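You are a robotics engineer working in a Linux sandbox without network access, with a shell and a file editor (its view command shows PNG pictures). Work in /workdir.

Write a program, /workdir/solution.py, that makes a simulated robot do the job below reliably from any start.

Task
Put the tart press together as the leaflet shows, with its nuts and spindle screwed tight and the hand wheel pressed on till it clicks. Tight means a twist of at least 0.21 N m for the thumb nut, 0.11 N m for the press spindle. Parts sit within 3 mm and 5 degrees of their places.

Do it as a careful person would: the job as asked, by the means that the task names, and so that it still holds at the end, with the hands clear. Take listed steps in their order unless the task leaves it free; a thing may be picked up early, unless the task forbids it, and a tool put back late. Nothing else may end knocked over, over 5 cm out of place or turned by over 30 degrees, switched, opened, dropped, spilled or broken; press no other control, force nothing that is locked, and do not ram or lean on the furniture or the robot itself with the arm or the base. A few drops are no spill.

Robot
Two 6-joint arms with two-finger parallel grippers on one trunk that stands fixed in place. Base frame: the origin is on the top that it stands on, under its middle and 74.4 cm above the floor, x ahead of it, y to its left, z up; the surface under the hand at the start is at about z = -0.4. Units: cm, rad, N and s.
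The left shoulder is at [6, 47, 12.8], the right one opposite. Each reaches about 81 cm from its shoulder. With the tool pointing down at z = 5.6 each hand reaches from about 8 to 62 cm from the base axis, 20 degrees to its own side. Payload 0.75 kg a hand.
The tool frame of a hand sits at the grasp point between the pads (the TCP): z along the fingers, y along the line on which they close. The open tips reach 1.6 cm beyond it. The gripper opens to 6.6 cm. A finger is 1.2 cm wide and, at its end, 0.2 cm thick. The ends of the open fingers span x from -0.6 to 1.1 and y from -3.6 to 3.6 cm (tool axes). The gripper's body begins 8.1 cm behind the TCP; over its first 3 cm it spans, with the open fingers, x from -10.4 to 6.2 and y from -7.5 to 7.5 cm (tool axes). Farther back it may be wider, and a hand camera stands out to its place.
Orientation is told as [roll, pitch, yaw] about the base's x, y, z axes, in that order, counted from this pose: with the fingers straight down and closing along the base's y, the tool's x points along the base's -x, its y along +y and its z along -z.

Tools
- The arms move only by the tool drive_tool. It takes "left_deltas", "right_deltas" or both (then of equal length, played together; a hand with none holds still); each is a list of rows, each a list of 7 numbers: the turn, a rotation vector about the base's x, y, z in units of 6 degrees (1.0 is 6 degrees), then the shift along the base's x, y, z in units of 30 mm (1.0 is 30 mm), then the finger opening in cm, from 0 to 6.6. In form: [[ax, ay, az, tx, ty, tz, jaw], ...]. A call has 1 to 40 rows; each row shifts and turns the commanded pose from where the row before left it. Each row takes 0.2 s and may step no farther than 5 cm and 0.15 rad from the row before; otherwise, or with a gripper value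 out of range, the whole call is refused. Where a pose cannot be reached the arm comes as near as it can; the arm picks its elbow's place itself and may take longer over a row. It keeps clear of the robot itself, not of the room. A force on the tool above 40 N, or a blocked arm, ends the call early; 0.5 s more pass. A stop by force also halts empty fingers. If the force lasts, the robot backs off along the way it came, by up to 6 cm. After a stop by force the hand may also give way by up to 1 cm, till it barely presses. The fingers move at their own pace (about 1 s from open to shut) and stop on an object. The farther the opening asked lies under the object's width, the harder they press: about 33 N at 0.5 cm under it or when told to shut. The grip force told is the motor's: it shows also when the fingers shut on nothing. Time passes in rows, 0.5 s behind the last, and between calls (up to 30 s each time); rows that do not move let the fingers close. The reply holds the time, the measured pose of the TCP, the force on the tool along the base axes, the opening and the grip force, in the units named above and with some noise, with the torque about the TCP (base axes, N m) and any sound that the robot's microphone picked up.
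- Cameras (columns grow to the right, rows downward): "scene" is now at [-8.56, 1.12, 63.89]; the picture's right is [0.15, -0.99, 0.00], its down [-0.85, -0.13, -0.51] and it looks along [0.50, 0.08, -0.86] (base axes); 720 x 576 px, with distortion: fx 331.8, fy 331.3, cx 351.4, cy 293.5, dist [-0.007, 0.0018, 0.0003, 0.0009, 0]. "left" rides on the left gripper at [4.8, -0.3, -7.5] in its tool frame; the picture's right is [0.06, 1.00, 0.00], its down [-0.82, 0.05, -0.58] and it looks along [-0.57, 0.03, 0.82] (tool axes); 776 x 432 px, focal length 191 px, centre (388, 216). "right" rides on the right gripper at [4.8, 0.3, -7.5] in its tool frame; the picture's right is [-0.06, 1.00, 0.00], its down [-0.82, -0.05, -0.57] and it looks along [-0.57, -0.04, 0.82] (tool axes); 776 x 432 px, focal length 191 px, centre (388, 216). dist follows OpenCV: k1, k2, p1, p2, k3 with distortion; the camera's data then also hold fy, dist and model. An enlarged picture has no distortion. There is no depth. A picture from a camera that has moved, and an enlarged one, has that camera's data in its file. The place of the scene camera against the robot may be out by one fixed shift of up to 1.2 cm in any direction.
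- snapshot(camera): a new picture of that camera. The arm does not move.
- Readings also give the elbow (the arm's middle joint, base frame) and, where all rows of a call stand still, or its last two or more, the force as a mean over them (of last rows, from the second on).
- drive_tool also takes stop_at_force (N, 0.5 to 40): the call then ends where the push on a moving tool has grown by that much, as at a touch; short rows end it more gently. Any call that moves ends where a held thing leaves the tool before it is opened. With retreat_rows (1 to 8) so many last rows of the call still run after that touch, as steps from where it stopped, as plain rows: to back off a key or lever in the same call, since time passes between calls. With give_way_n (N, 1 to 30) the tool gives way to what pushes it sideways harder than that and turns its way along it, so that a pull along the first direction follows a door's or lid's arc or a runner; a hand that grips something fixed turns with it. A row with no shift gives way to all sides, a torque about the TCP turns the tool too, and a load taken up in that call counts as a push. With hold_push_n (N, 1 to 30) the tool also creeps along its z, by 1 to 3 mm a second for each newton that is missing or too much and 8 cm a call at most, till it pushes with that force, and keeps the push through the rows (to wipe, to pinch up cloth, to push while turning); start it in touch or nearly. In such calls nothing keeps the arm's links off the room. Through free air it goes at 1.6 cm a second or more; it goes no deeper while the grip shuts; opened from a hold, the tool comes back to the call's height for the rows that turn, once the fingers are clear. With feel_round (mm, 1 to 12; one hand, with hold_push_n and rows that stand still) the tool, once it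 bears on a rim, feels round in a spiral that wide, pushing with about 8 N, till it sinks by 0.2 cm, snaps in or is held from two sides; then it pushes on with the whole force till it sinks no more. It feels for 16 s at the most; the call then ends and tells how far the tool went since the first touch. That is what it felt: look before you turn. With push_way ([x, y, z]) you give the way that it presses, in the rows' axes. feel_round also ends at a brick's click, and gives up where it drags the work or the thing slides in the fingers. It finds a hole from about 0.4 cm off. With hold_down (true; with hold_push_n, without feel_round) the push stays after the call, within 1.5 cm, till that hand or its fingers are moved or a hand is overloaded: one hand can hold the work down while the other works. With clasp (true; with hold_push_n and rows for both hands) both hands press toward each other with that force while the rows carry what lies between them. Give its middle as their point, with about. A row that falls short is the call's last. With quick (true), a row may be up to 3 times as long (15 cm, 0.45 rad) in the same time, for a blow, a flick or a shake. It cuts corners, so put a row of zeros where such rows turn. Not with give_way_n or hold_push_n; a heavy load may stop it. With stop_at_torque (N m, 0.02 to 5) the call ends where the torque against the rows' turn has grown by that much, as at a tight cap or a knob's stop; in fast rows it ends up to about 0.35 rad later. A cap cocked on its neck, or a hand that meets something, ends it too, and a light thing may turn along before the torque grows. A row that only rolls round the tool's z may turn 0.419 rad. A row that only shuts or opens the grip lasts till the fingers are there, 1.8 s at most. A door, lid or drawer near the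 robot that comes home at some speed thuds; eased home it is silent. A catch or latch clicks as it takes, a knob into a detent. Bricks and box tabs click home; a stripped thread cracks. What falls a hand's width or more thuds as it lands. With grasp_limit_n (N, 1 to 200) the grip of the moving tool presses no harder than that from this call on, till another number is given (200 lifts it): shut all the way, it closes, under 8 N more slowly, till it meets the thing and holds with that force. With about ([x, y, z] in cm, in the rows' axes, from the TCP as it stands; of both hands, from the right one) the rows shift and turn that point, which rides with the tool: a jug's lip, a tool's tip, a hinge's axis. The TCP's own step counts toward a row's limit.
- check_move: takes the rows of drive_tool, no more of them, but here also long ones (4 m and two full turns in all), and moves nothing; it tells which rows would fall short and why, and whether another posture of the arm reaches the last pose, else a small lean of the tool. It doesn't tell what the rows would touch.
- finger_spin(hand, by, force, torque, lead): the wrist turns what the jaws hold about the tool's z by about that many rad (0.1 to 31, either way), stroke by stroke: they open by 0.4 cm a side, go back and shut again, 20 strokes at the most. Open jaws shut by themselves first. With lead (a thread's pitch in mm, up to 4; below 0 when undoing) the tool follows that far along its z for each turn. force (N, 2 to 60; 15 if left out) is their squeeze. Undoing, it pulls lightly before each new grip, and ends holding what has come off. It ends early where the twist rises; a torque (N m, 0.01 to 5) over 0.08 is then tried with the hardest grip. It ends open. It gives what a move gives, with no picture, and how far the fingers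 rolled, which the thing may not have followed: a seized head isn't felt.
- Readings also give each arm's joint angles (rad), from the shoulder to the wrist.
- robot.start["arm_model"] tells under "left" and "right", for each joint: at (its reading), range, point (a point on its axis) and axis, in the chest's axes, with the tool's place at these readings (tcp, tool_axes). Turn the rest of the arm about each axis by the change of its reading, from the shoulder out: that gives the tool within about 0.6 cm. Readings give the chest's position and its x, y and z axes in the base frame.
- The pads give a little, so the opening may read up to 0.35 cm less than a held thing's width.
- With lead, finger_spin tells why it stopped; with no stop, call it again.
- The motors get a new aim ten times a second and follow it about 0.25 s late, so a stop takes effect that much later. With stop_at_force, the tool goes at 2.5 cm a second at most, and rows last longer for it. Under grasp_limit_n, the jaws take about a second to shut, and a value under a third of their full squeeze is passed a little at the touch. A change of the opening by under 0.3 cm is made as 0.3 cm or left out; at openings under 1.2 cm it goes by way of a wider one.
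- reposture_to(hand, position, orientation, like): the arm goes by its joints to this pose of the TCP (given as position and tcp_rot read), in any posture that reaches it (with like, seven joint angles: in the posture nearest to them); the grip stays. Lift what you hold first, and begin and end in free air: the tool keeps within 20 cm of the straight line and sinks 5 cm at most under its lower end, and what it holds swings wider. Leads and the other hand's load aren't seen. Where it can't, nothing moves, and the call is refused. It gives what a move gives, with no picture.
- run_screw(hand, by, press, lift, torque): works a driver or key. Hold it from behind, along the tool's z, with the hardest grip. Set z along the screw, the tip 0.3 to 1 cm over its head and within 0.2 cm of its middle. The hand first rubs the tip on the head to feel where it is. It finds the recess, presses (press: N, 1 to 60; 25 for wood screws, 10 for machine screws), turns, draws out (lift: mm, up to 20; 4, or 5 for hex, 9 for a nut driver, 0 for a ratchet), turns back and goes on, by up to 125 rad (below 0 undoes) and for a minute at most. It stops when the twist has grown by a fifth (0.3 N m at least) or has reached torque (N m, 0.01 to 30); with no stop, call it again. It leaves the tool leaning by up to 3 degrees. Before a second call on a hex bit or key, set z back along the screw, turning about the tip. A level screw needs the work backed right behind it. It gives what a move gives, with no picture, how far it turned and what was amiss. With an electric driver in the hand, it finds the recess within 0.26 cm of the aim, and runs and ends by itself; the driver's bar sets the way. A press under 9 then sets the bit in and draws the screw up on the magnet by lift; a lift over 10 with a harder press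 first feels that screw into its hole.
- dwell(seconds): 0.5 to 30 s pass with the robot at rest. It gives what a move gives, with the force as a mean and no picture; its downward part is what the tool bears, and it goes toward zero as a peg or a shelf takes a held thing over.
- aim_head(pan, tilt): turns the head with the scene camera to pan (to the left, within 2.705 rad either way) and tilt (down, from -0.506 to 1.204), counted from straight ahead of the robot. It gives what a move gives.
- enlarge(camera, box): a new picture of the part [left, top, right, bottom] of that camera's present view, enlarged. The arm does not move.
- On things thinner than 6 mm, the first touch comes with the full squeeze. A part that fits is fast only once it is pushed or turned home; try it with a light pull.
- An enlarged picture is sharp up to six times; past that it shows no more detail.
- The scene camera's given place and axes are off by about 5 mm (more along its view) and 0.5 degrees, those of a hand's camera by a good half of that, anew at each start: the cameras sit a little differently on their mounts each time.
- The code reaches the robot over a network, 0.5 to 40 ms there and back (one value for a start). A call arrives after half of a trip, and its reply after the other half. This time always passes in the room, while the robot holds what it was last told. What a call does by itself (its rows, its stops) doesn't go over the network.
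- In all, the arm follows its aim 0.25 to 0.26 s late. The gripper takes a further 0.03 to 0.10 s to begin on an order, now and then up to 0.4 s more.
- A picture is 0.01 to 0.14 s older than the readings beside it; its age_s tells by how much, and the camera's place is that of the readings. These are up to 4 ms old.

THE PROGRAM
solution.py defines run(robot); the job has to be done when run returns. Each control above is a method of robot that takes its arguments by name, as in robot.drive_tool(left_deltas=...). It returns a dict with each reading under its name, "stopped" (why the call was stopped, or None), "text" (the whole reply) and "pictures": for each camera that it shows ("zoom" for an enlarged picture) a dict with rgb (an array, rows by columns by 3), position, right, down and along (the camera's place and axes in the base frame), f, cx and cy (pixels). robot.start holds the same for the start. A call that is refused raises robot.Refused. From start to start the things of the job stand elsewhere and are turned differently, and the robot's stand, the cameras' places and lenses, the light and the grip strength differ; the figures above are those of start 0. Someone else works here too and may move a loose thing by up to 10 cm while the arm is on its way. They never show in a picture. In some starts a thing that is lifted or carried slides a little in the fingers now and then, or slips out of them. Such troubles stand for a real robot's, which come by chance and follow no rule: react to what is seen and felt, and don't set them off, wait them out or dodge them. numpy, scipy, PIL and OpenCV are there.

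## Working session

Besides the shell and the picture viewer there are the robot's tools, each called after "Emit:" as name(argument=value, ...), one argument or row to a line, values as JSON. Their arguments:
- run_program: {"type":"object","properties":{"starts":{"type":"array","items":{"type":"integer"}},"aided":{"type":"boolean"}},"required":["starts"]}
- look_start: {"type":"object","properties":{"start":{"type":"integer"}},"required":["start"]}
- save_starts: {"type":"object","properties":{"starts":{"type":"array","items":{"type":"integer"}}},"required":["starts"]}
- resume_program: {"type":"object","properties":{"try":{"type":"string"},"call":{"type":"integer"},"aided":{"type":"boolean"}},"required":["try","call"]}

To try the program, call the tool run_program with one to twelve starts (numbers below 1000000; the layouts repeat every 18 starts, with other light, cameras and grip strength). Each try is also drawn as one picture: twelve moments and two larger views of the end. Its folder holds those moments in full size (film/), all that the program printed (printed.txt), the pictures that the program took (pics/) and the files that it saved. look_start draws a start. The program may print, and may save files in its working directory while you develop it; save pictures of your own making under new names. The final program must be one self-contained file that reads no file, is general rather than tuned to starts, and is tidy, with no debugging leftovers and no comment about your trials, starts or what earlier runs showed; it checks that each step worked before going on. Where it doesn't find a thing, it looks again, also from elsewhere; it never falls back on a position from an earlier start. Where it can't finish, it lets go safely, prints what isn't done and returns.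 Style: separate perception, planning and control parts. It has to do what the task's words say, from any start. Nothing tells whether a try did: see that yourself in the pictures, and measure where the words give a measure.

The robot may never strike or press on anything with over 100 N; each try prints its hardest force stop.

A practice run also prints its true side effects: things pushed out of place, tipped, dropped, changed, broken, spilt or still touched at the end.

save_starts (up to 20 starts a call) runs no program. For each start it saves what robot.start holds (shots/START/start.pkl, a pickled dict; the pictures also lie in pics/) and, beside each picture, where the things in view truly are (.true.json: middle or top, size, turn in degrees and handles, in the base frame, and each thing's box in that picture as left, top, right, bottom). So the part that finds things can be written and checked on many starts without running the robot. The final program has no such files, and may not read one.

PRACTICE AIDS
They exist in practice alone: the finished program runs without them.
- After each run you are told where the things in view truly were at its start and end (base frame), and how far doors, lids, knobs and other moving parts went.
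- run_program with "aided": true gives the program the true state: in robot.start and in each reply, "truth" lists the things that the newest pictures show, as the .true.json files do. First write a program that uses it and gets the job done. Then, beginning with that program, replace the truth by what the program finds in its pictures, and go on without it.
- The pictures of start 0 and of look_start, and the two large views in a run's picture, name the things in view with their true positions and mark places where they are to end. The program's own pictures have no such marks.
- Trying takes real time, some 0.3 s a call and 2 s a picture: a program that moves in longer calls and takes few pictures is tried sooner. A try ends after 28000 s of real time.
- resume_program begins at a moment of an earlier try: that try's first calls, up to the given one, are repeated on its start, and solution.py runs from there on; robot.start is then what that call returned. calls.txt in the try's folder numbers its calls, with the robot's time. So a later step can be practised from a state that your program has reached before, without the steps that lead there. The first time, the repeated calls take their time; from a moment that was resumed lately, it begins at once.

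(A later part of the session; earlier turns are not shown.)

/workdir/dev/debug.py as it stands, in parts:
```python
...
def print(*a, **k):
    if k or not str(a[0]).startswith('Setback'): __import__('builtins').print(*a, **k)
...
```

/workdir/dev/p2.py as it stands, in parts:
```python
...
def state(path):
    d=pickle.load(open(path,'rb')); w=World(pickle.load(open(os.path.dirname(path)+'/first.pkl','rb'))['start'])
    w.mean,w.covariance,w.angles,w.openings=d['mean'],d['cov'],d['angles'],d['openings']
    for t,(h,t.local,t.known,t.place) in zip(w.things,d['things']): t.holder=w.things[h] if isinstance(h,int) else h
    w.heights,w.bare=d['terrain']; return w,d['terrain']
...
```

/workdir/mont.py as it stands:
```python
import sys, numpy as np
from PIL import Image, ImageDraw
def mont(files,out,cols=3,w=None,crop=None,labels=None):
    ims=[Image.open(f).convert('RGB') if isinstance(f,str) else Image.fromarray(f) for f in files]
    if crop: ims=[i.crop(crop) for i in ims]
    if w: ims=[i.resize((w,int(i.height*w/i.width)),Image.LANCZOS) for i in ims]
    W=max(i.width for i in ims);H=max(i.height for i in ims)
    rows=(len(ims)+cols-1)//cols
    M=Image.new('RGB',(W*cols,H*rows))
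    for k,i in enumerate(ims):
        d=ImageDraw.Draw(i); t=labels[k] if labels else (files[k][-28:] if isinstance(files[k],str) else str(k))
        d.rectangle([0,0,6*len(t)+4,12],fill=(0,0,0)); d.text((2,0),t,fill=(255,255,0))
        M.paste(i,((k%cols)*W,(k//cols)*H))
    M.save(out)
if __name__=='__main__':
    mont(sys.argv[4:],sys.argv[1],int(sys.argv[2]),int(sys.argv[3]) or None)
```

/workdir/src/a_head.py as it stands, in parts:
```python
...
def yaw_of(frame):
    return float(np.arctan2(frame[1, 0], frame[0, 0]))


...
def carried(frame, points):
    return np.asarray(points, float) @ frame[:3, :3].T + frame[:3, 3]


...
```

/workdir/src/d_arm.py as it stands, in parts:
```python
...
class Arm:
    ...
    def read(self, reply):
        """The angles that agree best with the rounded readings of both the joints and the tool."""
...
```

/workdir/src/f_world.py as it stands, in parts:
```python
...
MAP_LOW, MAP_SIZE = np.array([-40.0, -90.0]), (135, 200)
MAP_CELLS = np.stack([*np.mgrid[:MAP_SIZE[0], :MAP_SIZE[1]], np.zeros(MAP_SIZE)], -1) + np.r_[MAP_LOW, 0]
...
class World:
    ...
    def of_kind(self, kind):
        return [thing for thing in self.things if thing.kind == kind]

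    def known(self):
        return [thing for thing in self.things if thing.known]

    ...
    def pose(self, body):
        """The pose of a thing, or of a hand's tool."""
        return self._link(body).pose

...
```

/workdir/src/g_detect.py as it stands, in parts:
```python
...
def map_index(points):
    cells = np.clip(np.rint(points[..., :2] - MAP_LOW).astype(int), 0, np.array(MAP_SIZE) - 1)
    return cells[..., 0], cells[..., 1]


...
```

```bash
cd /workdir && cat dev/debug.py dev/rr.py dev/ra.py dev/dry.py dev/p2.py dev/ed.py sb.sh ov.sh mk.sh
```

```text
# ---- development hooks
import pickle, time, traceback, os, sys
np.set_printoptions(suppress=True, linewidth=200, precision=2)
DBG = dict(n=0, t0=time.time(), t=0, pic=0)
def log(*a):
    with open('log.txt', 'a') as f: print(f"{DBG['n']}|{DBG['t']:.0f}", *a, file=f)
class Spy:
    def __init__(s, r): s.r = r; s.start = r.start; s.Refused = r.Refused
    def __getattr__(s, name):
        def f(**k):
            DBG['n'] += 1; r = getattr(s.r, name)(**k); DBG['t'] = r.get('time_s', DBG['t'])
            odd = {a: b for a, b in r.items() if not a.startswith(('left', 'right', 'chest', 'head', 'time', 'text', 'pictures', 'truth', 'stopped', 'stops so'))}
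            if r.get('stopped') or odd and name not in ('enlarge', 'snapshot') or 'sound' in r['text'] or 'hear' in r['text']:
                log('!', name, {a: b for a, b in k.items() if 'deltas' not in a}, r.get('stopped'), odd, r['text'].split('time_s')[0][:400])
            if 'truth' in r: DBG['truth'] = r['truth']
            return r
        return f
def draw(w, pic, met):
    im = pic.rgb.copy(); back = inverse(w.camera(pic))
    cv2.drawContours(im, cv2.findContours(pic.covered, cv2.RETR_LIST, cv2.CHAIN_APPROX_SIMPLE)[0], -1, (0, 160, 255), 1)
    for t in w.known():
        e = w.shown_edges(pic, t.shape, w.pose(t), t)[0]
        if not len(e): continue
        px = pic.pixels(carried(back @ w.pose(t), e[:, :3]))
        for p, k in zip(px, e[:, 9]): cv2.circle(im, tuple(np.rint(p * 8).astype(int)), 5, (255, 0, 255) if k == 1 else (0, 255, 255), -1, cv2.LINE_AA, 3)
        if t in met:
            for c, k in (((0, 0, 0), 3), ((255, 255, 255), 1)): cv2.putText(im, f'{t.kind} {met[t]:.2f}', (int(px[:, 0].min()), max(12, int(px[:, 1].min()) - 3)), 0, .42, c, k)
    os.makedirs('ov', exist_ok=True); cv2.imwrite(f"ov/{DBG['n']:04d}.jpg", im[..., ::-1])
def wrap(cls, name, before=None, after=None):
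    old = getattr(cls, name)
    def new(self, *a, **k):
        c = before(self, *a, **k) if before else None
        r = old(self, *a, **k)
        if after: after(self, r, c, *a, **k)
        return r
    setattr(cls, name, new)
U = np.array([10, 10, 10, 57.3, 57.3, 57.3])
def f1(v): return '[' + ' '.join(f'{x:.1f}' for x in v) + ']'
def told(T): return f1(np.r_[T[:3, 3] * 10, np.degrees(np.arcsin(T[:2, 2])), np.degrees(yaw_of(T))])
wrap(Worker, 'picture', after=lambda s, r, c, *a, **k: DBG.update(last=r))
def after_look(s, r, c, hand, focus=(), *a, **k):
    draw(s.world, DBG['last'], r); w = s.world
    log('  look', 'tool', f1(twist_between(c[0], hand.tool) * U), f"base {r.get(w.base, 0):.2f}", f1((twist_between(c[1], w.pose(w.base)) * U)[[0, 1, 5]]), *[f"{t.kind} {r.get(t, 0):.2f} {f1(twist_between(p, t.local) * U)}" for t, p in zip(focus, c[2])])
wrap(Worker, 'look', lambda s, hand, focus=(), *a, **k: (hand.tool, s.world.pose(s.world.base), [t.local for t in focus]), after_look)
def after_detect(s, r, c, pic, *a, **k):
    draw(s.world, pic, {}); log('detect', pic.camera, 'missing', [t.kind for t in s.world.things if not t.known], 'new', *[f'{t.kind}{f1(s.world.pose(t)[:2, 3])}' for t in s.world.known() if t not in c])
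wrap(Worker, 'detect', lambda s, *a, **k: s.world.known(), after_detect)
wrap(Worker, 'calibrate', after=lambda s, r, c, h: log('calibrated', h.name, np.degrees(s.world.mean[s.world.slots['offsets', h.name]]), s.world.mean[s.world.slots['mount', h.name]] * U, s.world.doubt(h.name) * U))
wrap(Worker, 'descend', lambda s, *a: DBG['n'], lambda s, r, c, h, t, p, z, *a: log('  desc', DBG['n'] - c, f'to {z:.2f} got {r:.2f}', f1((h.miss(t, p) * U)[[0, 1, 3, 4, 5]]), f1(h.reply[h.name + '_ft_force'])))
wrap(Fitter, 'grip', lambda s, t, c, *a: log('take', t.kind, c.hand, f'cost {c.cost:.1f}', told(c.tool), f1(s.room(s.hands[c.hand]).solve(c.tool))), lambda s, r, c, t, *a: log('  took', f'{r.opening:.2f}', r.reply[r.name + '_grip_force']))
wrap(Fitter, 'release', lambda s, h, *a: h.load, lambda s, r, c, *a: log('put', c.kind, c.holder and 'on ' + getattr(c.holder, 'kind', 'hand'), told(c.local)))
def rec(s, r, c, control, **k):
    with open('rec.pkl', 'ab') as f: pickle.dump(dict(n=DBG['n'], hand=s.name, control=control, by=sys._getframe(3).f_code.co_name, aim=s.aim.copy(), q=s.angles.copy(), tool=s.tool, load=s.load and s.load.kind, r={a: b for a, b in r.items() if a not in ('pictures', 'truth')}, k=k), f)
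wrap(Hand, 'call', after=rec)
wrap(World, 'forget', lambda s, t: log('FORGET', t.kind, told(s.pose(t))))
_si = Setback.__init__
def _sinit(s, *a): _si(s, *a); log('SETBACK', *a)
Setback.__init__ = _sinit
def save(s, *a, **k):
    w = s.world; ix = lambda h: w.things.index(h) if isinstance(h, Thing) else h
    os.makedirs('st', exist_ok=True); log('STEP', *[getattr(x, 'kind', x) for x in a])
    pickle.dump(dict(n=DBG['n'], start=s.robot.start if not os.path.exists('st/first.pkl') else None, mean=w.mean, cov=w.covariance, angles=w.angles, openings=w.openings, things=[(ix(t.holder), t.local, t.known, t.place) for t in w.things], terrain=(w.heights, w.bare), hands={n: (h.aim, h.jaw) for n, h in s.hands.items()}, done=getattr(s, 'done', None)), open(f"st/{DBG['n']}.pkl", 'wb'))
    if not os.path.exists('st/first.pkl'): os.link(f"st/{DBG['n']}.pkl", 'st/first.pkl')
def restore(robot, path):
    d = pickle.load(open(path, 'rb')); robot.start = pickle.load(open(os.path.dirname(path) + '/first.pkl', 'rb'))['start']; s = Fitter(robot); w = s.world
    w.mean, w.covariance, w.angles, w.openings, (w.heights, w.bare), DBG['n'] = d['mean'], d['cov'], d['angles'], d['openings'], d['terrain'], d['n']
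    if d['done'] is not None: s.done = d['done']
    for t, (h, t.local, t.known, t.place) in zip(w.things, d['things']): t.holder = w.things[h] if isinstance(h, int) else h
    for n, h in s.hands.items(): h.aim, h.jaw = d['hands'][n]
    return s
wrap(Fitter, 'accomplish', lambda s, st, x: s.is_done(st, x) or save(s, st, x))
wrap(Fitter, 'recover', after=lambda s, *a: save(s, 'recovered'))
wrap(Fitter, 'tighten', lambda s, *a: DBG['n'], lambda s, r, c, h, t, *a: log('tighten', r, DBG['n'] - c, h.twist, told(t.local), f'lean {np.degrees(angle_between(-h.tool[:3, 2], UP)):.0f}', f1(h.angles)))
wrap(Worker, 'rummage', after=lambda s, r, c, t, *a: t.known and log('RUMMAGED', t.kind, told(t.local)))
wrap(Fitter, 'steady', lambda s, *a: DBG['n'], lambda s, r, c, *a: DBG['n'] - c > 1 and log('  steady', DBG['n'] - c))
wrap(Fitter, 'press', after=lambda s, r, c, t, *a: log('pressed', told(t.local)))
def print(*a, **k):
    if k or not str(a[0]).startswith('Setback'): __import__('builtins').print(*a, **k)
wrap(Fitter, 'assemble', after=lambda s, *a: save(s))
_run = run
def run(robot):
    try:
        if RESUME: (globals().get('experiment') or Fitter.assemble)(restore(Spy(robot), RESUME))
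        else: _run(Spy(robot))
    except Exception: log(traceback.format_exc()[-900:]); print('EXC')
    log('END real', round(time.time() - DBG['t0']), 'cpu', round(time.process_time()))
import sys,pickle,numpy as np
np.set_printoptions(suppress=True,precision=2,linewidth=200)
def recs(d):
    f=open(f'/workdir/runs/{d}/rec.pkl','rb')
    while 1:
        try: yield pickle.load(f)
        except EOFError: return
if __name__=='__main__':
  for r in recs(sys.argv[1]):
    if int(sys.argv[2])<=r['n']<=int(sys.argv[3]):
        h=r['hand']; q=r['r']
        print(r['n'],f"{q['time_s']:.1f}",h[0],r['by'][:9],r['tool'][:3,3],'q',r['q'],'F',np.round(q[h+'_ft_force']).astype(int),'T',q[h+'_wrist_torque'][2],'w',q[h+'_grip_width'],q[h+'_grip_force'],q.get('stopped') or '',q.get('heard') or '')
from rr import *
for r in recs(sys.argv[1]):
    if int(sys.argv[2])<=r['n']<=int(sys.argv[3]):
        h=r['hand']; q=r['r']; rows=r['k'].get(h+'_deltas',[])
        print(r['n'],f"{q['time_s']:.1f}",h[0],len(rows),r['tool'][:3,3].round(1),'q',r['q'],'aim',r['aim'] if np.abs(r['aim']-r['q']).max()>.06 else '=','F',np.round(q[h+'_ft_force']).astype(int),q['text'].split('time_s')[0][:150].strip())
# planner-only dry run: python dev/dry.py layout|state.pkl ...
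exec(open('/workdir/dev/p2.py').read())
class R:
    Refused=KeyboardInterrupt
    start={}
def tele(s,c,*a,**k): s.world.angles[s.name]=np.array(c[-1]); s.aim=np.array(c[-1]); s.world.openings[s.name]=s.load.grip.width if s.load else s.jaw
Hand.follow=tele; Hand.send=lambda s,*a,**k: tele(s,[s.angles]); Hand.call=lambda *a,**k: None
Worker.look=lambda s,h,f=(),*a: {t:1 for t in f}
def desc(s,h,tool,p,height,*a):
    z=max(height,0) if not (h.load and h.load.kind in('nut','spindle') and 0<height<.5) else height+.6
    q=s.room(h).arm.solve(raised(tool,z)); tele(h,[q]); h.clicks=1; return z
Worker.descend=desc
def sq(s,h,t,f): h.jaw=0; s.world.openings[h.name]=t.grip.width
Fitter.squeeze=sq
def screw(s,t,step):
    c=Planner(s.world,t).spinning(s.world.pose(t)); h=s.reach_for(t,c,SPIN_RISE); a,b=s.room(h,[t]).rolls(h.angles,openings(t.grip)[1])
    out.append(f'(lean{np.degrees(angle_between(-c.tool[:3,2],UP)):.0f} {b-a:.1f})'); t.local[2,3]=step.foot; s.glide(h,raised(h.tool,.7))
Fitter.screw=screw
_g=Fitter.grip
def g(s,t,c):
    out.append(f"{t.kind[:3]}{c.hand[0].upper()}{np.degrees(angle_between(-c.tool[:3,2],UP)):.0f}"+(f"!{c.cost:.1f}" if c.cost>3.5 else '')+'*'*(c.grip!=GRIPS[t.kind])); return _g(s,t,c)
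Fitter.grip=g
P=print
print=lambda m: out[-1]==m or out.append(m)
for a in sys.argv[1:]:
    w,_=state(a) if 'pkl' in a else layout(int(a))
    if w is None: continue
    f=Fitter.__new__(Fitter); f.robot=R; f.world=w; f.hands={n:Hand(R,w,n) for n in HANDS}; f.in_doubt=False; f.last_goal=np.zeros(6); out=['']; t=time.time()
    f.assemble(); f.stand_back(); P(a,f'{time.time()-t:.0f}s','OK' if f.is_done(STEPS[-1],0) else 'FAIL',*out,flush=True)
exec(open('/workdir/dev/lib.py').read())
def state(path):
    d=pickle.load(open(path,'rb')); w=World(pickle.load(open(os.path.dirname(path)+'/first.pkl','rb'))['start'])
    w.mean,w.covariance,w.angles,w.openings=d['mean'],d['cov'],d['angles'],d['openings']
    for t,(h,t.local,t.known,t.place) in zip(w.things,d['things']): t.holder=w.things[h] if isinstance(h,int) else h
    w.heights,w.bare=d['terrain']; return w,d['terrain']
def layout(s):
    fs=sorted(f for f in glob.glob('/workdir/runs/*/st/first.pkl') if int(f.split('start')[1].split('/')[0])%18==s and f.split('/')[-3]>'017' and '022_' not in f)
    for f in fs[::-1]:
        if pickle.load(open(f,'rb'))['n']<80: return state(f)
    f=f'/tmp/sv{s}.pkl'
    if not os.path.exists(f): return None,None
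    w=World(start(s)); w.mean,w.covariance,w.angles,ts,ter=pickle.load(open(f,'rb'))
    for t,(t.local,t.known) in zip(w.things,ts):
        if t.local[2,2]>.9: t.local=upright(t.local[:3,3],yaw_of(t.local))
    w.heights,w.bare=ter; return w,ter
def recs(d):
    out=[]
    with open(d+'/rec.pkl','rb') as f:
        while True:
            try: out.append(pickle.load(f))
            except EOFError: return out
def sub(path, a, b):
    path = path if '/' in path else __import__('glob').glob('/workdir/src/' + path + '_*.py')[0]
    s = open(path).read(); assert s.count(a) == 1, (path, a, s.count(a)); open(path, 'w').write(s.replace(a, b))
def between(path, a, b, new):
    """replace from the start of a up to (not including) b"""
    path = path if '/' in path else __import__('glob').glob('/workdir/src/' + path + '_*.py')[0]
    s = open(path).read(); assert s.count(a) == 1, (path, a, s.count(a)); i = s.index(a); j = s.index(b, i + 1) if b else len(s)
    open(path, 'w').write(s[:i] + new + s[j:])
#!/bin/bash
# sb.sh RUN : setbacks of all starts of a run, repeated ones counted
for d in /workdir/runs/$1_start*; do echo "== ${d##*/} $(tail -1 $d/printed.txt | cut -c1-40) $(tail -1 $d/log.txt)"
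grep -E 'SETBACK|RUMMAGED|FORGET|Traceback|Error' $d/log.txt | sed 's/SETBACK //; s/ in row [0-9]* ([a-z]* hand)//; s/ (the readings.*//; s/; the commanded.*//; s/the force on the tool passed its limit//' | cut -c1-110 | awk '{k=$0; sub(/^[0-9|]* /,"",k); if(!(k in n)){o[++m]=k; f[k]=$1} n[k]++} END{for(i=1;i<=m;i++) print "  " f[o[i]], o[i], (n[o[i]]>1?"x" n[o[i]]:"")}'; done
#!/bin/bash
# ov.sh run n n n : montage of overlays -> /tmp/m.png
r=$1; shift; python - "$r" "$@" <<'P'
import sys,cv2,numpy as np,glob
ims=[]
for n in sys.argv[2:]:
    im=cv2.imread(f'/workdir/runs/{sys.argv[1]}/ov/{int(n):04d}.jpg'); 
    if len(sys.argv)>3: im=cv2.resize(im,(776,432),interpolation=cv2.INTER_AREA)
    cv2.putText(im,n,(5,425),0,.6,(0,255,255),2); ims.append(im)
if len(ims)>1:
    ims+=[0*ims[0]]*(len(ims)%2); ims=[np.vstack([np.hstack(ims[i:i+2]) for i in range(0,len(ims),2)])]
cv2.imwrite('/tmp/m.png',ims[0])
P
#!/bin/bash
# mk.sh [state.pkl [experiment.py]] : development build ; mk.sh final : clean build
cd /workdir; cat src/*.py > solution.py
[ "$1" = final ] && exit 0
[ -n "$1" ] && echo "RESUME='/workdir/$1'" >> solution.py || echo "RESUME=None" >> solution.py
cat dev/debug.py $2 >> solution.py; python -c "import ast;ast.parse(open('/workdir/solution.py').read())"
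```

```bash
cd /workdir && ./sb.sh 032 && cd dev && python ra.py 032_start33 18 50
```

```text
== 032_start20 The press is put together. 1237|1540 END real 3032 cpu 124
== 032_start21 Not fitted: tin, spring, spring, plate,  377|543 END real 637 cpu 66
  270|355 the tin doesn't sit in its place x9
  274|369 FORGET tin [327.4 88.1 41.9 -4.5 5.2 76.3] 
  274|369 the tin offers no grasp 
  282|380 RUMMAGED tin [34.3 -5.5 43.2 9.6 13.5 144.3] 
  292|403 the tin was missed by the fingers x3
== 032_start25 Not fitted: spindle, wheel. 1210|1656 END real 2805 cpu 157
  1125|1501 the left arm ended 4 cm off x2
  1127|1504 the left arm ended 3 cm off x2
  1129|1510 the left arm ended 28 cm off 
  1131|1517 the left arm ended 7 cm off 
  1133|1522 the left arm ended 29 cm off 
  1137|1536 the left arm ended 5 cm off 
  1146|1558 the spindle isn't free to be gripped x2
  1148|1566 the left arm ended 16 cm off 
  1155|1584 the left arm ended 22 cm off 
== 032_start28 The press is put together. 1330|1799 END real 3073 cpu 149
  73|106 the left arm was stopped:  at 49 N 
  349|448 the right arm was stopped: the held thing left the tool x3
  679|887 FORGET punch [433.5 -154.4 37.7 -0.1 0.0 0.4] 
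  699|922 FORGET punch [436.5 -162.5 47.8 25.4 -53.8 -152.2] 
== 032_start32 Not fitted: plate, bush, bush, punch, pu 420|591 END real 602 cpu 56
  392|513 the left arm was stopped: the arm was blocked (arm near the robot's body) 
  394|518 the left arm ended 14 cm off x2
  396|524 the left arm ended 15 cm off x3
  398|528 the left arm ended 16 cm off x2
  404|545 the left arm ended 3 cm off 
  406|552 the left arm ended 4 cm off x2
  412|568 the left arm ended 19 cm off 
  416|579 the left arm ended 21 cm off 
  418|583 the left arm ended 50 cm off 
== 032_start33 Not fitted: tin, spring, spring, plate,  440|620 END real 732 cpu 129
  31|65 the left arm was stopped:  at 40 N x4
  42|84 FORGET peg [287.3 -111.4 0.0 0.0 0.0 0.0] 
  42|84 the peg isn't where it was 
  274|374 the left arm was stopped: the held thing left the tool 
  275|376 FORGET tin [324.9 23.0 75.4 -0.1 -0.1 24.1] 
  284|384 FORGET tin [230.7 -44.8 20.7 -1.2 1.2 -0.1] 
  284|384 the tin offers no grasp x11
  290|384 FORGET tin [230.7 -44.7 20.7 -1.0 0.9 -0.0] 
  326|449 FORGET tin [411.2 -447.1 14.2 -59.6 9.4 79.5] 
  335|463 FORGET tin [230.7 -44.6 20.7 -0.8 0.5 -0.0] 
  341|463 FORGET tin [230.7 -44.6 20.7 -1.5 1.0 -0.0] 
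  347|463 FORGET tin [334.3 -455.4 14.2 -58.2 16.4 72.3] 
  353|463 FORGET tin [411.4 -447.4 14.2 -59.2 11.3 78.0] 
  359|463 FORGET tin [415.9 -463.8 20.7 -3.8 -0.0 0.7] 
  365|463 FORGET tin [334.7 -454.2 14.2 -58.3 15.9 73.2] 
  372|506 the left arm was stopped:  at 42 N x2
  379|514 FORGET tin [607.9 641.3 14.2 -1.4 63.8 0.1] 
  400|548 FORGET tin [399.4 -422.1 14.2 -6.7 -62.0 171.7] 
  410|566 the right arm ended 3 cm off 
  415|572 the tin isn't free to be gripped x3
  430|598 the tin was missed by the fingers 
== 032_start34 The press is put together. 1380|1829 END real 3500 cpu 145
  161|216 the right arm was stopped:  at 40 N 
  245|330 the right arm ended 3 cm off 
  812|1070 FORGET bar [101.1 293.4 0.0 0.0 0.0 90.8] 
  812|1070 the bar isn't where it was 
== 032_start35 Not fitted: plate, bush, bush, punch, pu 570|772 END real 822 cpu 66
  60|97 the left arm was stopped:  at 46 N 
  124|168 the peg doesn't go home 
  539|700 the left arm was stopped: the arm was blocked (arm near the robot's body) 
  541|707 the left arm ended 4 cm off x4
  543|714 the left arm ended 9 cm off 
  547|724 the left arm ended 52 cm off 
  549|727 the left arm ended 8 cm off 
  551|730 the left arm ended 7 cm off 
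  555|741 the left arm ended 6 cm off 
  562|755 the plate isn't free to be gripped 
  564|758 the left arm ended 61 cm off 
  566|762 the left arm ended 18 cm off 
  568|765 the left arm ended 57 cm off 
18 39.6 r 8 [20.8 -2.5 23.2] q [ 1.24  0.28  1.22  0.01  1.5  -0.31] aim = F [ -4 -15  -6] 
20 44.4 r 17 [-17.2 -27.9  23. ] q [ 2.45 -0.2   1.81  0.    1.53 -0.01] aim = F [ 9 -7 -6] 
21 47.6 l 13 [19.4 20.4 26.8] q [-1.1  -0.22  1.69  0.    1.64 -0.01] aim = F [-5  8 -8] 
23 50.8 l 11 [34.2 15.5 23.6] q [-0.86  0.15  1.39  0.03  1.47 -0.88] aim = F [-9  9 -5] 
25 55.5 l 20 [15.6  6.2 23.8] q [-1.37  0.01  1.6   0.05  1.2   0.9 ] aim = F [  3 -13   5] 
27 58.7 l 12 [18.9 22.  21.7] q [-1.12 -0.08  1.76  0.04  1.68 -0.  ] aim = F [  4 -10   3] 
29 61.1 l 8 [31.8  7.5 22.8] q [-1.02  0.3   1.22  0.04  1.45 -0.29] aim = F [-8 12 -5] 
31 65.4 l 21 [28.3 56.5 24. ] q [ 0.42 -0.42  1.98 -0.01  1.5  -0.02] aim [ 0.98 -0.62  2.17  0.04  1.53  0.01] F [-8 -6 -5] 
32 67.8 l 9 [50.8 56.3 22.5] q [0.18 0.33 1.16 0.04 1.59 0.03] aim = F [-14  -4  -6] 
35 69.8 l 16 [46.3 58.1 23.5] q [0.26 0.19 1.33 0.01 1.57 0.08] aim [ 1.58 -0.55  2.13  0.04  1.5   0.01] F [-13  -4  -6] 
36 72.0 l 8 [26.  51.2 22.3] q [ 0.18 -0.53  2.11  0.05  1.5   0.01] aim = F [8 2 5] 
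39 78.0 l 23 [-17.1  27.7  23.1] q [-2.46 -0.19  1.81  0.04  1.48  0.01] aim = F [ 8  6 -7] 
40 83.7 r 24 [ 29.  -11.2   6.1] q [0.99 0.35 1.69 0.01 1.1  0.64] aim = F [2 1 4] 
43 85.8 r 5 [ 29.  -11.5   8. ] q [0.98 0.32 1.67 0.01 1.16 0.64] aim = F [ 0  0 -9] 
44 91.5 r 24 [-17.  -28.1  23.1] q [ 2.44 -0.21  1.81  0.    1.54 -0.01] aim = F [ 8 -6 -6] 
```

```bash
cd /workdir && head -30 runs/032_start33/log.txt | cut -c1-330; ls runs/032_start33/ov | head -20 | tr '\n' ' '; ls runs/032_start33; cp runs/032_start33/ov/0009.jpg /tmp/a.jpg; python -c "
import cv2
im=cv2.imread('/tmp/a.jpg'); print(im.shape); cv2.imwrite('/tmp/m.png',cv2.resize(im,None,fx=1400/im.shape[1],fy=1400/im.shape[1],interpolation=cv2.INTER_AREA))"
```

```text
9|11 detect scene missing ['peg'] new leaflet[48.4 8.3] base[31.7 6.2] peg[28.5 -10.8] die[22.2 -18.2] die[40.8 -21.9] tin[18.0 2.9] tin[35.6 -12.5] spring[10.6 -3.7] spring[22.0 -29.8] plate[7.2 32.7] bush[20.3 17.0] bush[12.7 -24.3] punch[26.8 -36.5] punch[52.5 -35.0] bar[39.2 27.8] bridge[25.6 38.7] nut[43.5 4.6] nut[15.8 24.
9|11 detect scene missing ['peg'] new
19|40 calibrated right [ 0.37 -0.35  0.   -0.14 -0.16  0.78] [ 2.27 -0.96  3.31  0.17 -0.09  0.39] [3.09 3.78 0.57 0.12 0.11 0.37]
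30|61 calibrated left [ 1.09 -0.16 -0.41 -2.28  2.52 -0.45] [-2.75 -0.88 -3.71  0.09 -0.   -0.05] [2.29 2.31 0.44 0.1  0.11 0.24]
31|65 ! drive_tool {} stopped in row 18 (left hand): the force on the tool passed its limit at 40 N (the readings are from after the stop); the commanded pose is now the measured one {} 
31|65 SETBACK the left arm was stopped in row 18 (left hand): the force on the tool passed its limit at 40 N (the readings are from after the stop); the commanded pose is now the measured one
33|68   look tool [0.6 0.8 0.5 0.1 0.2 -0.1] base 0.00 [0.5 -0.1 0.0]
34|68 detect left missing ['peg'] new
35|70 ! drive_tool {} stopped in row 5 (left hand): the force on the tool passed its limit at 40 N (the readings are from after the stop); the commanded pose is now the measured one {} 
35|70 SETBACK the left arm was stopped in row 5 (left hand): the force on the tool passed its limit at 40 N (the readings are from after the stop); the commanded pose is now the measured one
37|72   look tool [0.0 -0.1 -0.6 -0.1 0.1 -0.1] base 0.81 [-0.0 -0.0 0.0]
38|72 detect left missing [] new peg[40.6 20.0]
38|72 STEP peg -3.7
38|72 take peg right cost 1.4 [289.6 -110.5 25.2 0.0 0.0 -160.5] [1.0 0.4 1.7 0.0 1.0 0.6]
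41|84   look tool [0.5 -0.6 0.0 0.0 0.1 -0.0] base 0.88 [0.1 -0.1 0.0] peg 0.22 [0.1 0.1 0.0 0.0 0.0 0.0]
42|84   look tool [0.0 -0.0 -0.0 0.0 0.0 0.0] base 0.89 [0.0 -0.0 -0.0] peg 0.40 [0.0 -0.0 0.0 0.0 0.0 0.0]
42|84 FORGET peg [287.3 -111.4 0.0 0.0 0.0 0.0]
42|84 SETBACK the peg isn't where it was
43|86 STEP recovered
50|92 detect scene missing [] new peg[24.5 -7.8]
50|92 detect scene missing [] new
50|92 take peg right cost 1.5 [242.4 -76.7 25.2 0.0 0.0 -24.2] [1.1 0.4 1.7 0.0 1.0 -1.6]
52|98   look tool [0.7 -0.1 -0.2 0.0 -0.0 -0.0] base 0.87 [-0.1 0.1 -0.0] peg 0.90 [-0.2 -0.2 0.0 0.0 0.0 0.0]
57|104   desc 5 to 0.00 got 0.08 [0.4 -0.4 -0.2 0.0 -0.3] [2.1 1.5 5.0]
58|105   took 1.74 31.7
60|107   look tool [0.0 -0.0 0.0 -0.1 -0.0 -0.0] base 0.87 [-0.0 -0.0 0.0] peg 0.93 [-0.2 0.1 0.3 0.1 -0.1 0.0]
62|114   look tool [0.2 -0.3 -0.3 0.1 0.1 -0.1] base 0.84 [-0.1 0.0 -0.0] peg 0.92 [0.2 -0.0 0.1 0.1 -0.4 0.0]
66|118   desc 4 to 1.50 got 1.27 [-0.1 0.5 -0.0 0.3 -0.0] [14.1 25.2 -0.3]
67|118   look tool [0.1 -0.0 -0.0 -0.0 -0.0 -0.0] base 0.85 [-0.0 0.0 -0.0] peg 0.92 [0.0 0.1 0.1 0.3 0.0 0.0]
70|121   desc 3 to 0.60 got 0.62 [0.7 0.2 -0.5 0.4 0.0] [12.4 24.1 0.5]
0009.jpg 0033.jpg 0034.jpg 0037.jpg 0038.jpg 0041.jpg 0042.jpg 0050.jpg 0052.jpg 0060.jpg 0062.jpg 0067.jpg 0094.jpg 0097.jpg 0119.jpg 0121.jpg 0129.jpg 0131.jpg 0135.jpg 0152.jpg calls.txt
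film
film.png
log.txt
ov
pics
printed.txt
rec.pkl
solution.py
st
(1142, 1999, 3)
```

View /tmp/m.png

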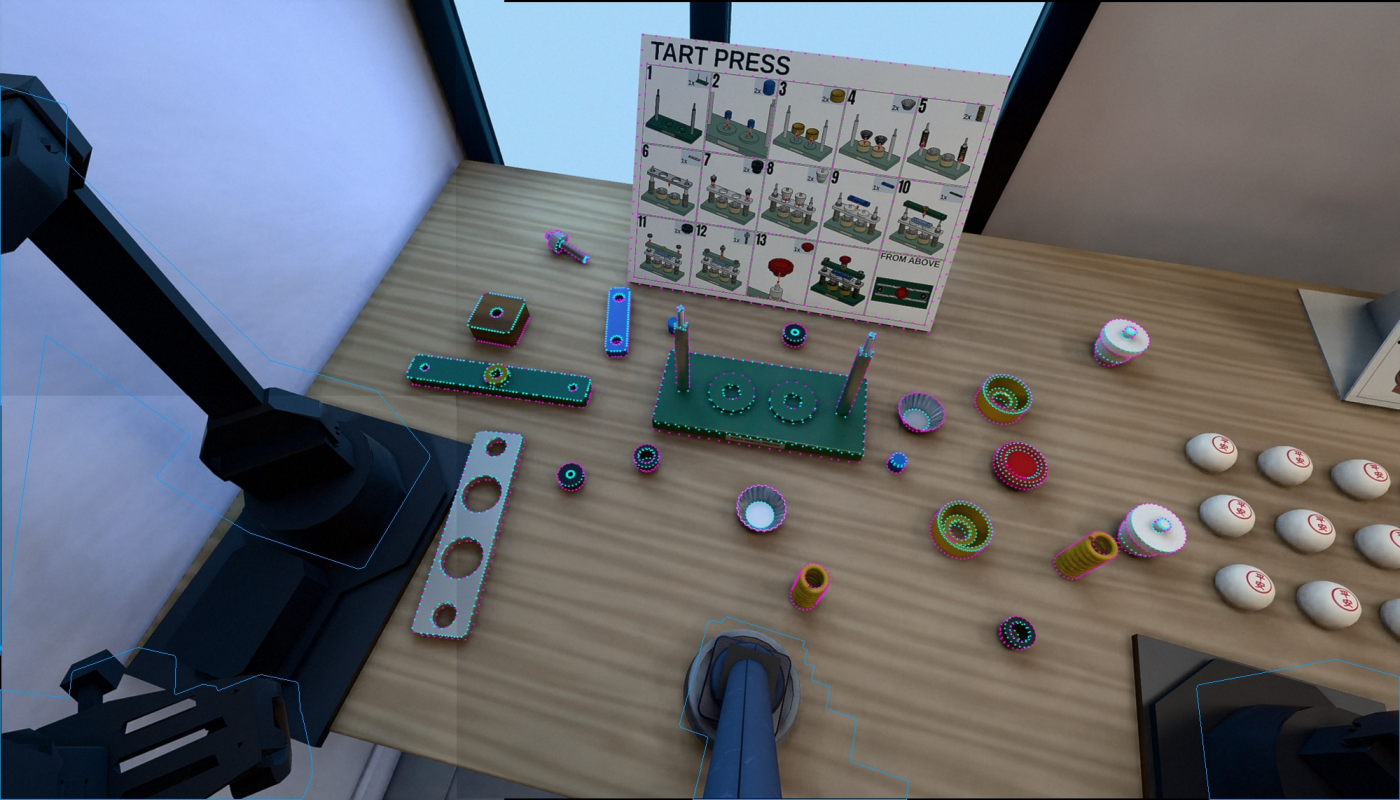

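```bash
cd /workdir && cat > dev/tm.py <<'E'
# terrain maps of the first states of runs
exec(open('/workdir/dev/p2.py').read())
ims=[]
for d in sys.argv[1:]:
    w,(h,b)=state(d if 'pkl' in d else f'/workdir/runs/{d}/st/first.pkl')
    im=np.zeros(MAP_SIZE+(3,),np.uint8); im[b]=(0,110,0); im[h>0]=0; im[...,2]=np.where(h>0,np.clip(80+h*6,0,255),0); im[h>=100]=(200,60,60)
    for t in w.known(): im[map_index(carried(w.pose(t),t.shape.skin))]=255
    for a in w.arms.values(): cv2.circle(im,tuple(int(v) for v in map_index(a.shoulder)[::-1]),7,(0,255,255),1)
    im=cv2.resize(im[::-1,::-1].copy(),None,fx=2,fy=2,interpolation=0); cv2.putText(im,d,(3,260),0,.45,(255,255,255),1); ims.append(im)
    print(d,'edge y at x=20:',MAP_CELLS[60,np.argmax(h[60]>=100)][1], 'leaflet yaw',np.degrees(yaw_of(w.pose(w.of_kind('leaflet')[0]))).round(1))
ims+=[0*ims[0]]*(-len(ims)%4)
cv2.imwrite('/tmp/m.png',np.vstack([np.hstack(ims[i:i+4]) for i in range(0,len(ims),4)]))
E
python dev/tm.py 032_start33 032_start20 032_start21 032_start25 032_start28 032_start32 032_start34 032_start35; cat dev/lib.py | head -30
```

```text
032_start33 edge y at x=20: 63.0 leaflet yaw 4.6
032_start20 edge y at x=20: 70.0 leaflet yaw -1.7
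032_start21 edge y at x=20: 64.0 leaflet yaw -1.7
032_start25 edge y at x=20: 65.0 leaflet yaw 6.7
032_start28 edge y at x=20: 64.0 leaflet yaw -4.0
032_start32 edge y at x=20: 71.0 leaflet yaw -1.6
032_start34 edge y at x=20: 68.0 leaflet yaw 2.5
032_start35 edge y at x=20: 72.0 leaflet yaw -1.3
import os,glob,json,pickle,sys,time
os.environ['OMP_NUM_THREADS']='1';os.environ['OPENBLAS_NUM_THREADS']='1'
for _f in sorted(glob.glob('/workdir/src/*.py')): exec(compile(open(_f).read(),_f,'exec'))
sys.path.insert(0,'/workdir')
from mont import mont
from PIL import Image
np.set_printoptions(suppress=True,linewidth=200,precision=2)
NAMES={'tart press base':'base','centring peg':'peg','cup die':'die'}
def kind_of(n):
    for k,w in (('base','base'),('peg','peg'),('die','die'),('tin','tin'),('spring','spring'),('plate','plate'),('bush','bush'),('bar','bar'),('bridge','bridge'),('punch','punch'),('nut','nut'),('spindle','spindle'),('wheel','wheel'),('block','block')):
        if w in n.split(): return k
def load(f):
    d=json.load(open(f[:-4]+'.json')); d['rgb']=np.array(Image.open(f).convert('RGB')); return d
def start(s): return pickle.load(open(f'/workdir/shots/{s}/start.pkl','rb'))
def setstate(w,r):
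    for h in HANDS: w.arm_moved(h,w.arms[h].solve(read_tool(r,h)),r[h+'_grip_width'])
def draw(w,pic,things=None,met={},scale=1,cover=True):
    im=pic.rgb.copy()
    if cover:
        c=cv2.findContours(pic.covered,cv2.RETR_LIST,cv2.CHAIN_APPROX_SIMPLE)[0]; cv2.drawContours(im,c,-1,(0,160,255),1)
    if scale!=1: im=cv2.resize(im,None,fx=scale,fy=scale,interpolation=cv2.INTER_CUBIC if scale>1 else cv2.INTER_AREA)
    back=inverse(w.camera(pic))
    for t in things or w.known():
        e=w.shown_edges(pic,t.shape,w.pose(t),t)[0]
        if not len(e): continue
        px=(pic.pixels(carried(back@w.pose(t),e[:,:3]))+.5)*scale-.5
        for p,k in zip(px,e[:,9]): cv2.circle(im,tuple(np.rint(p*8).astype(int)),5,(255,0,255) if k==1 else (0,255,255),-1,cv2.LINE_AA,3)
        if t in met: cv2.putText(im,f'{t.kind} {met[t]:.2f}',(int(px[:,0].min()),int(px[:,1].min())-3),0,.42,(0,0,0),3); cv2.putText(im,f'{t.kind} {met[t]:.2f}',(int(px[:,0].min()),int(px[:,1].min())-3),0,.42,(255,255,255),1)
    return im
def truth_pose(t): return upright([*t['centre'][:2],0],np.radians(t['yaw']))
```

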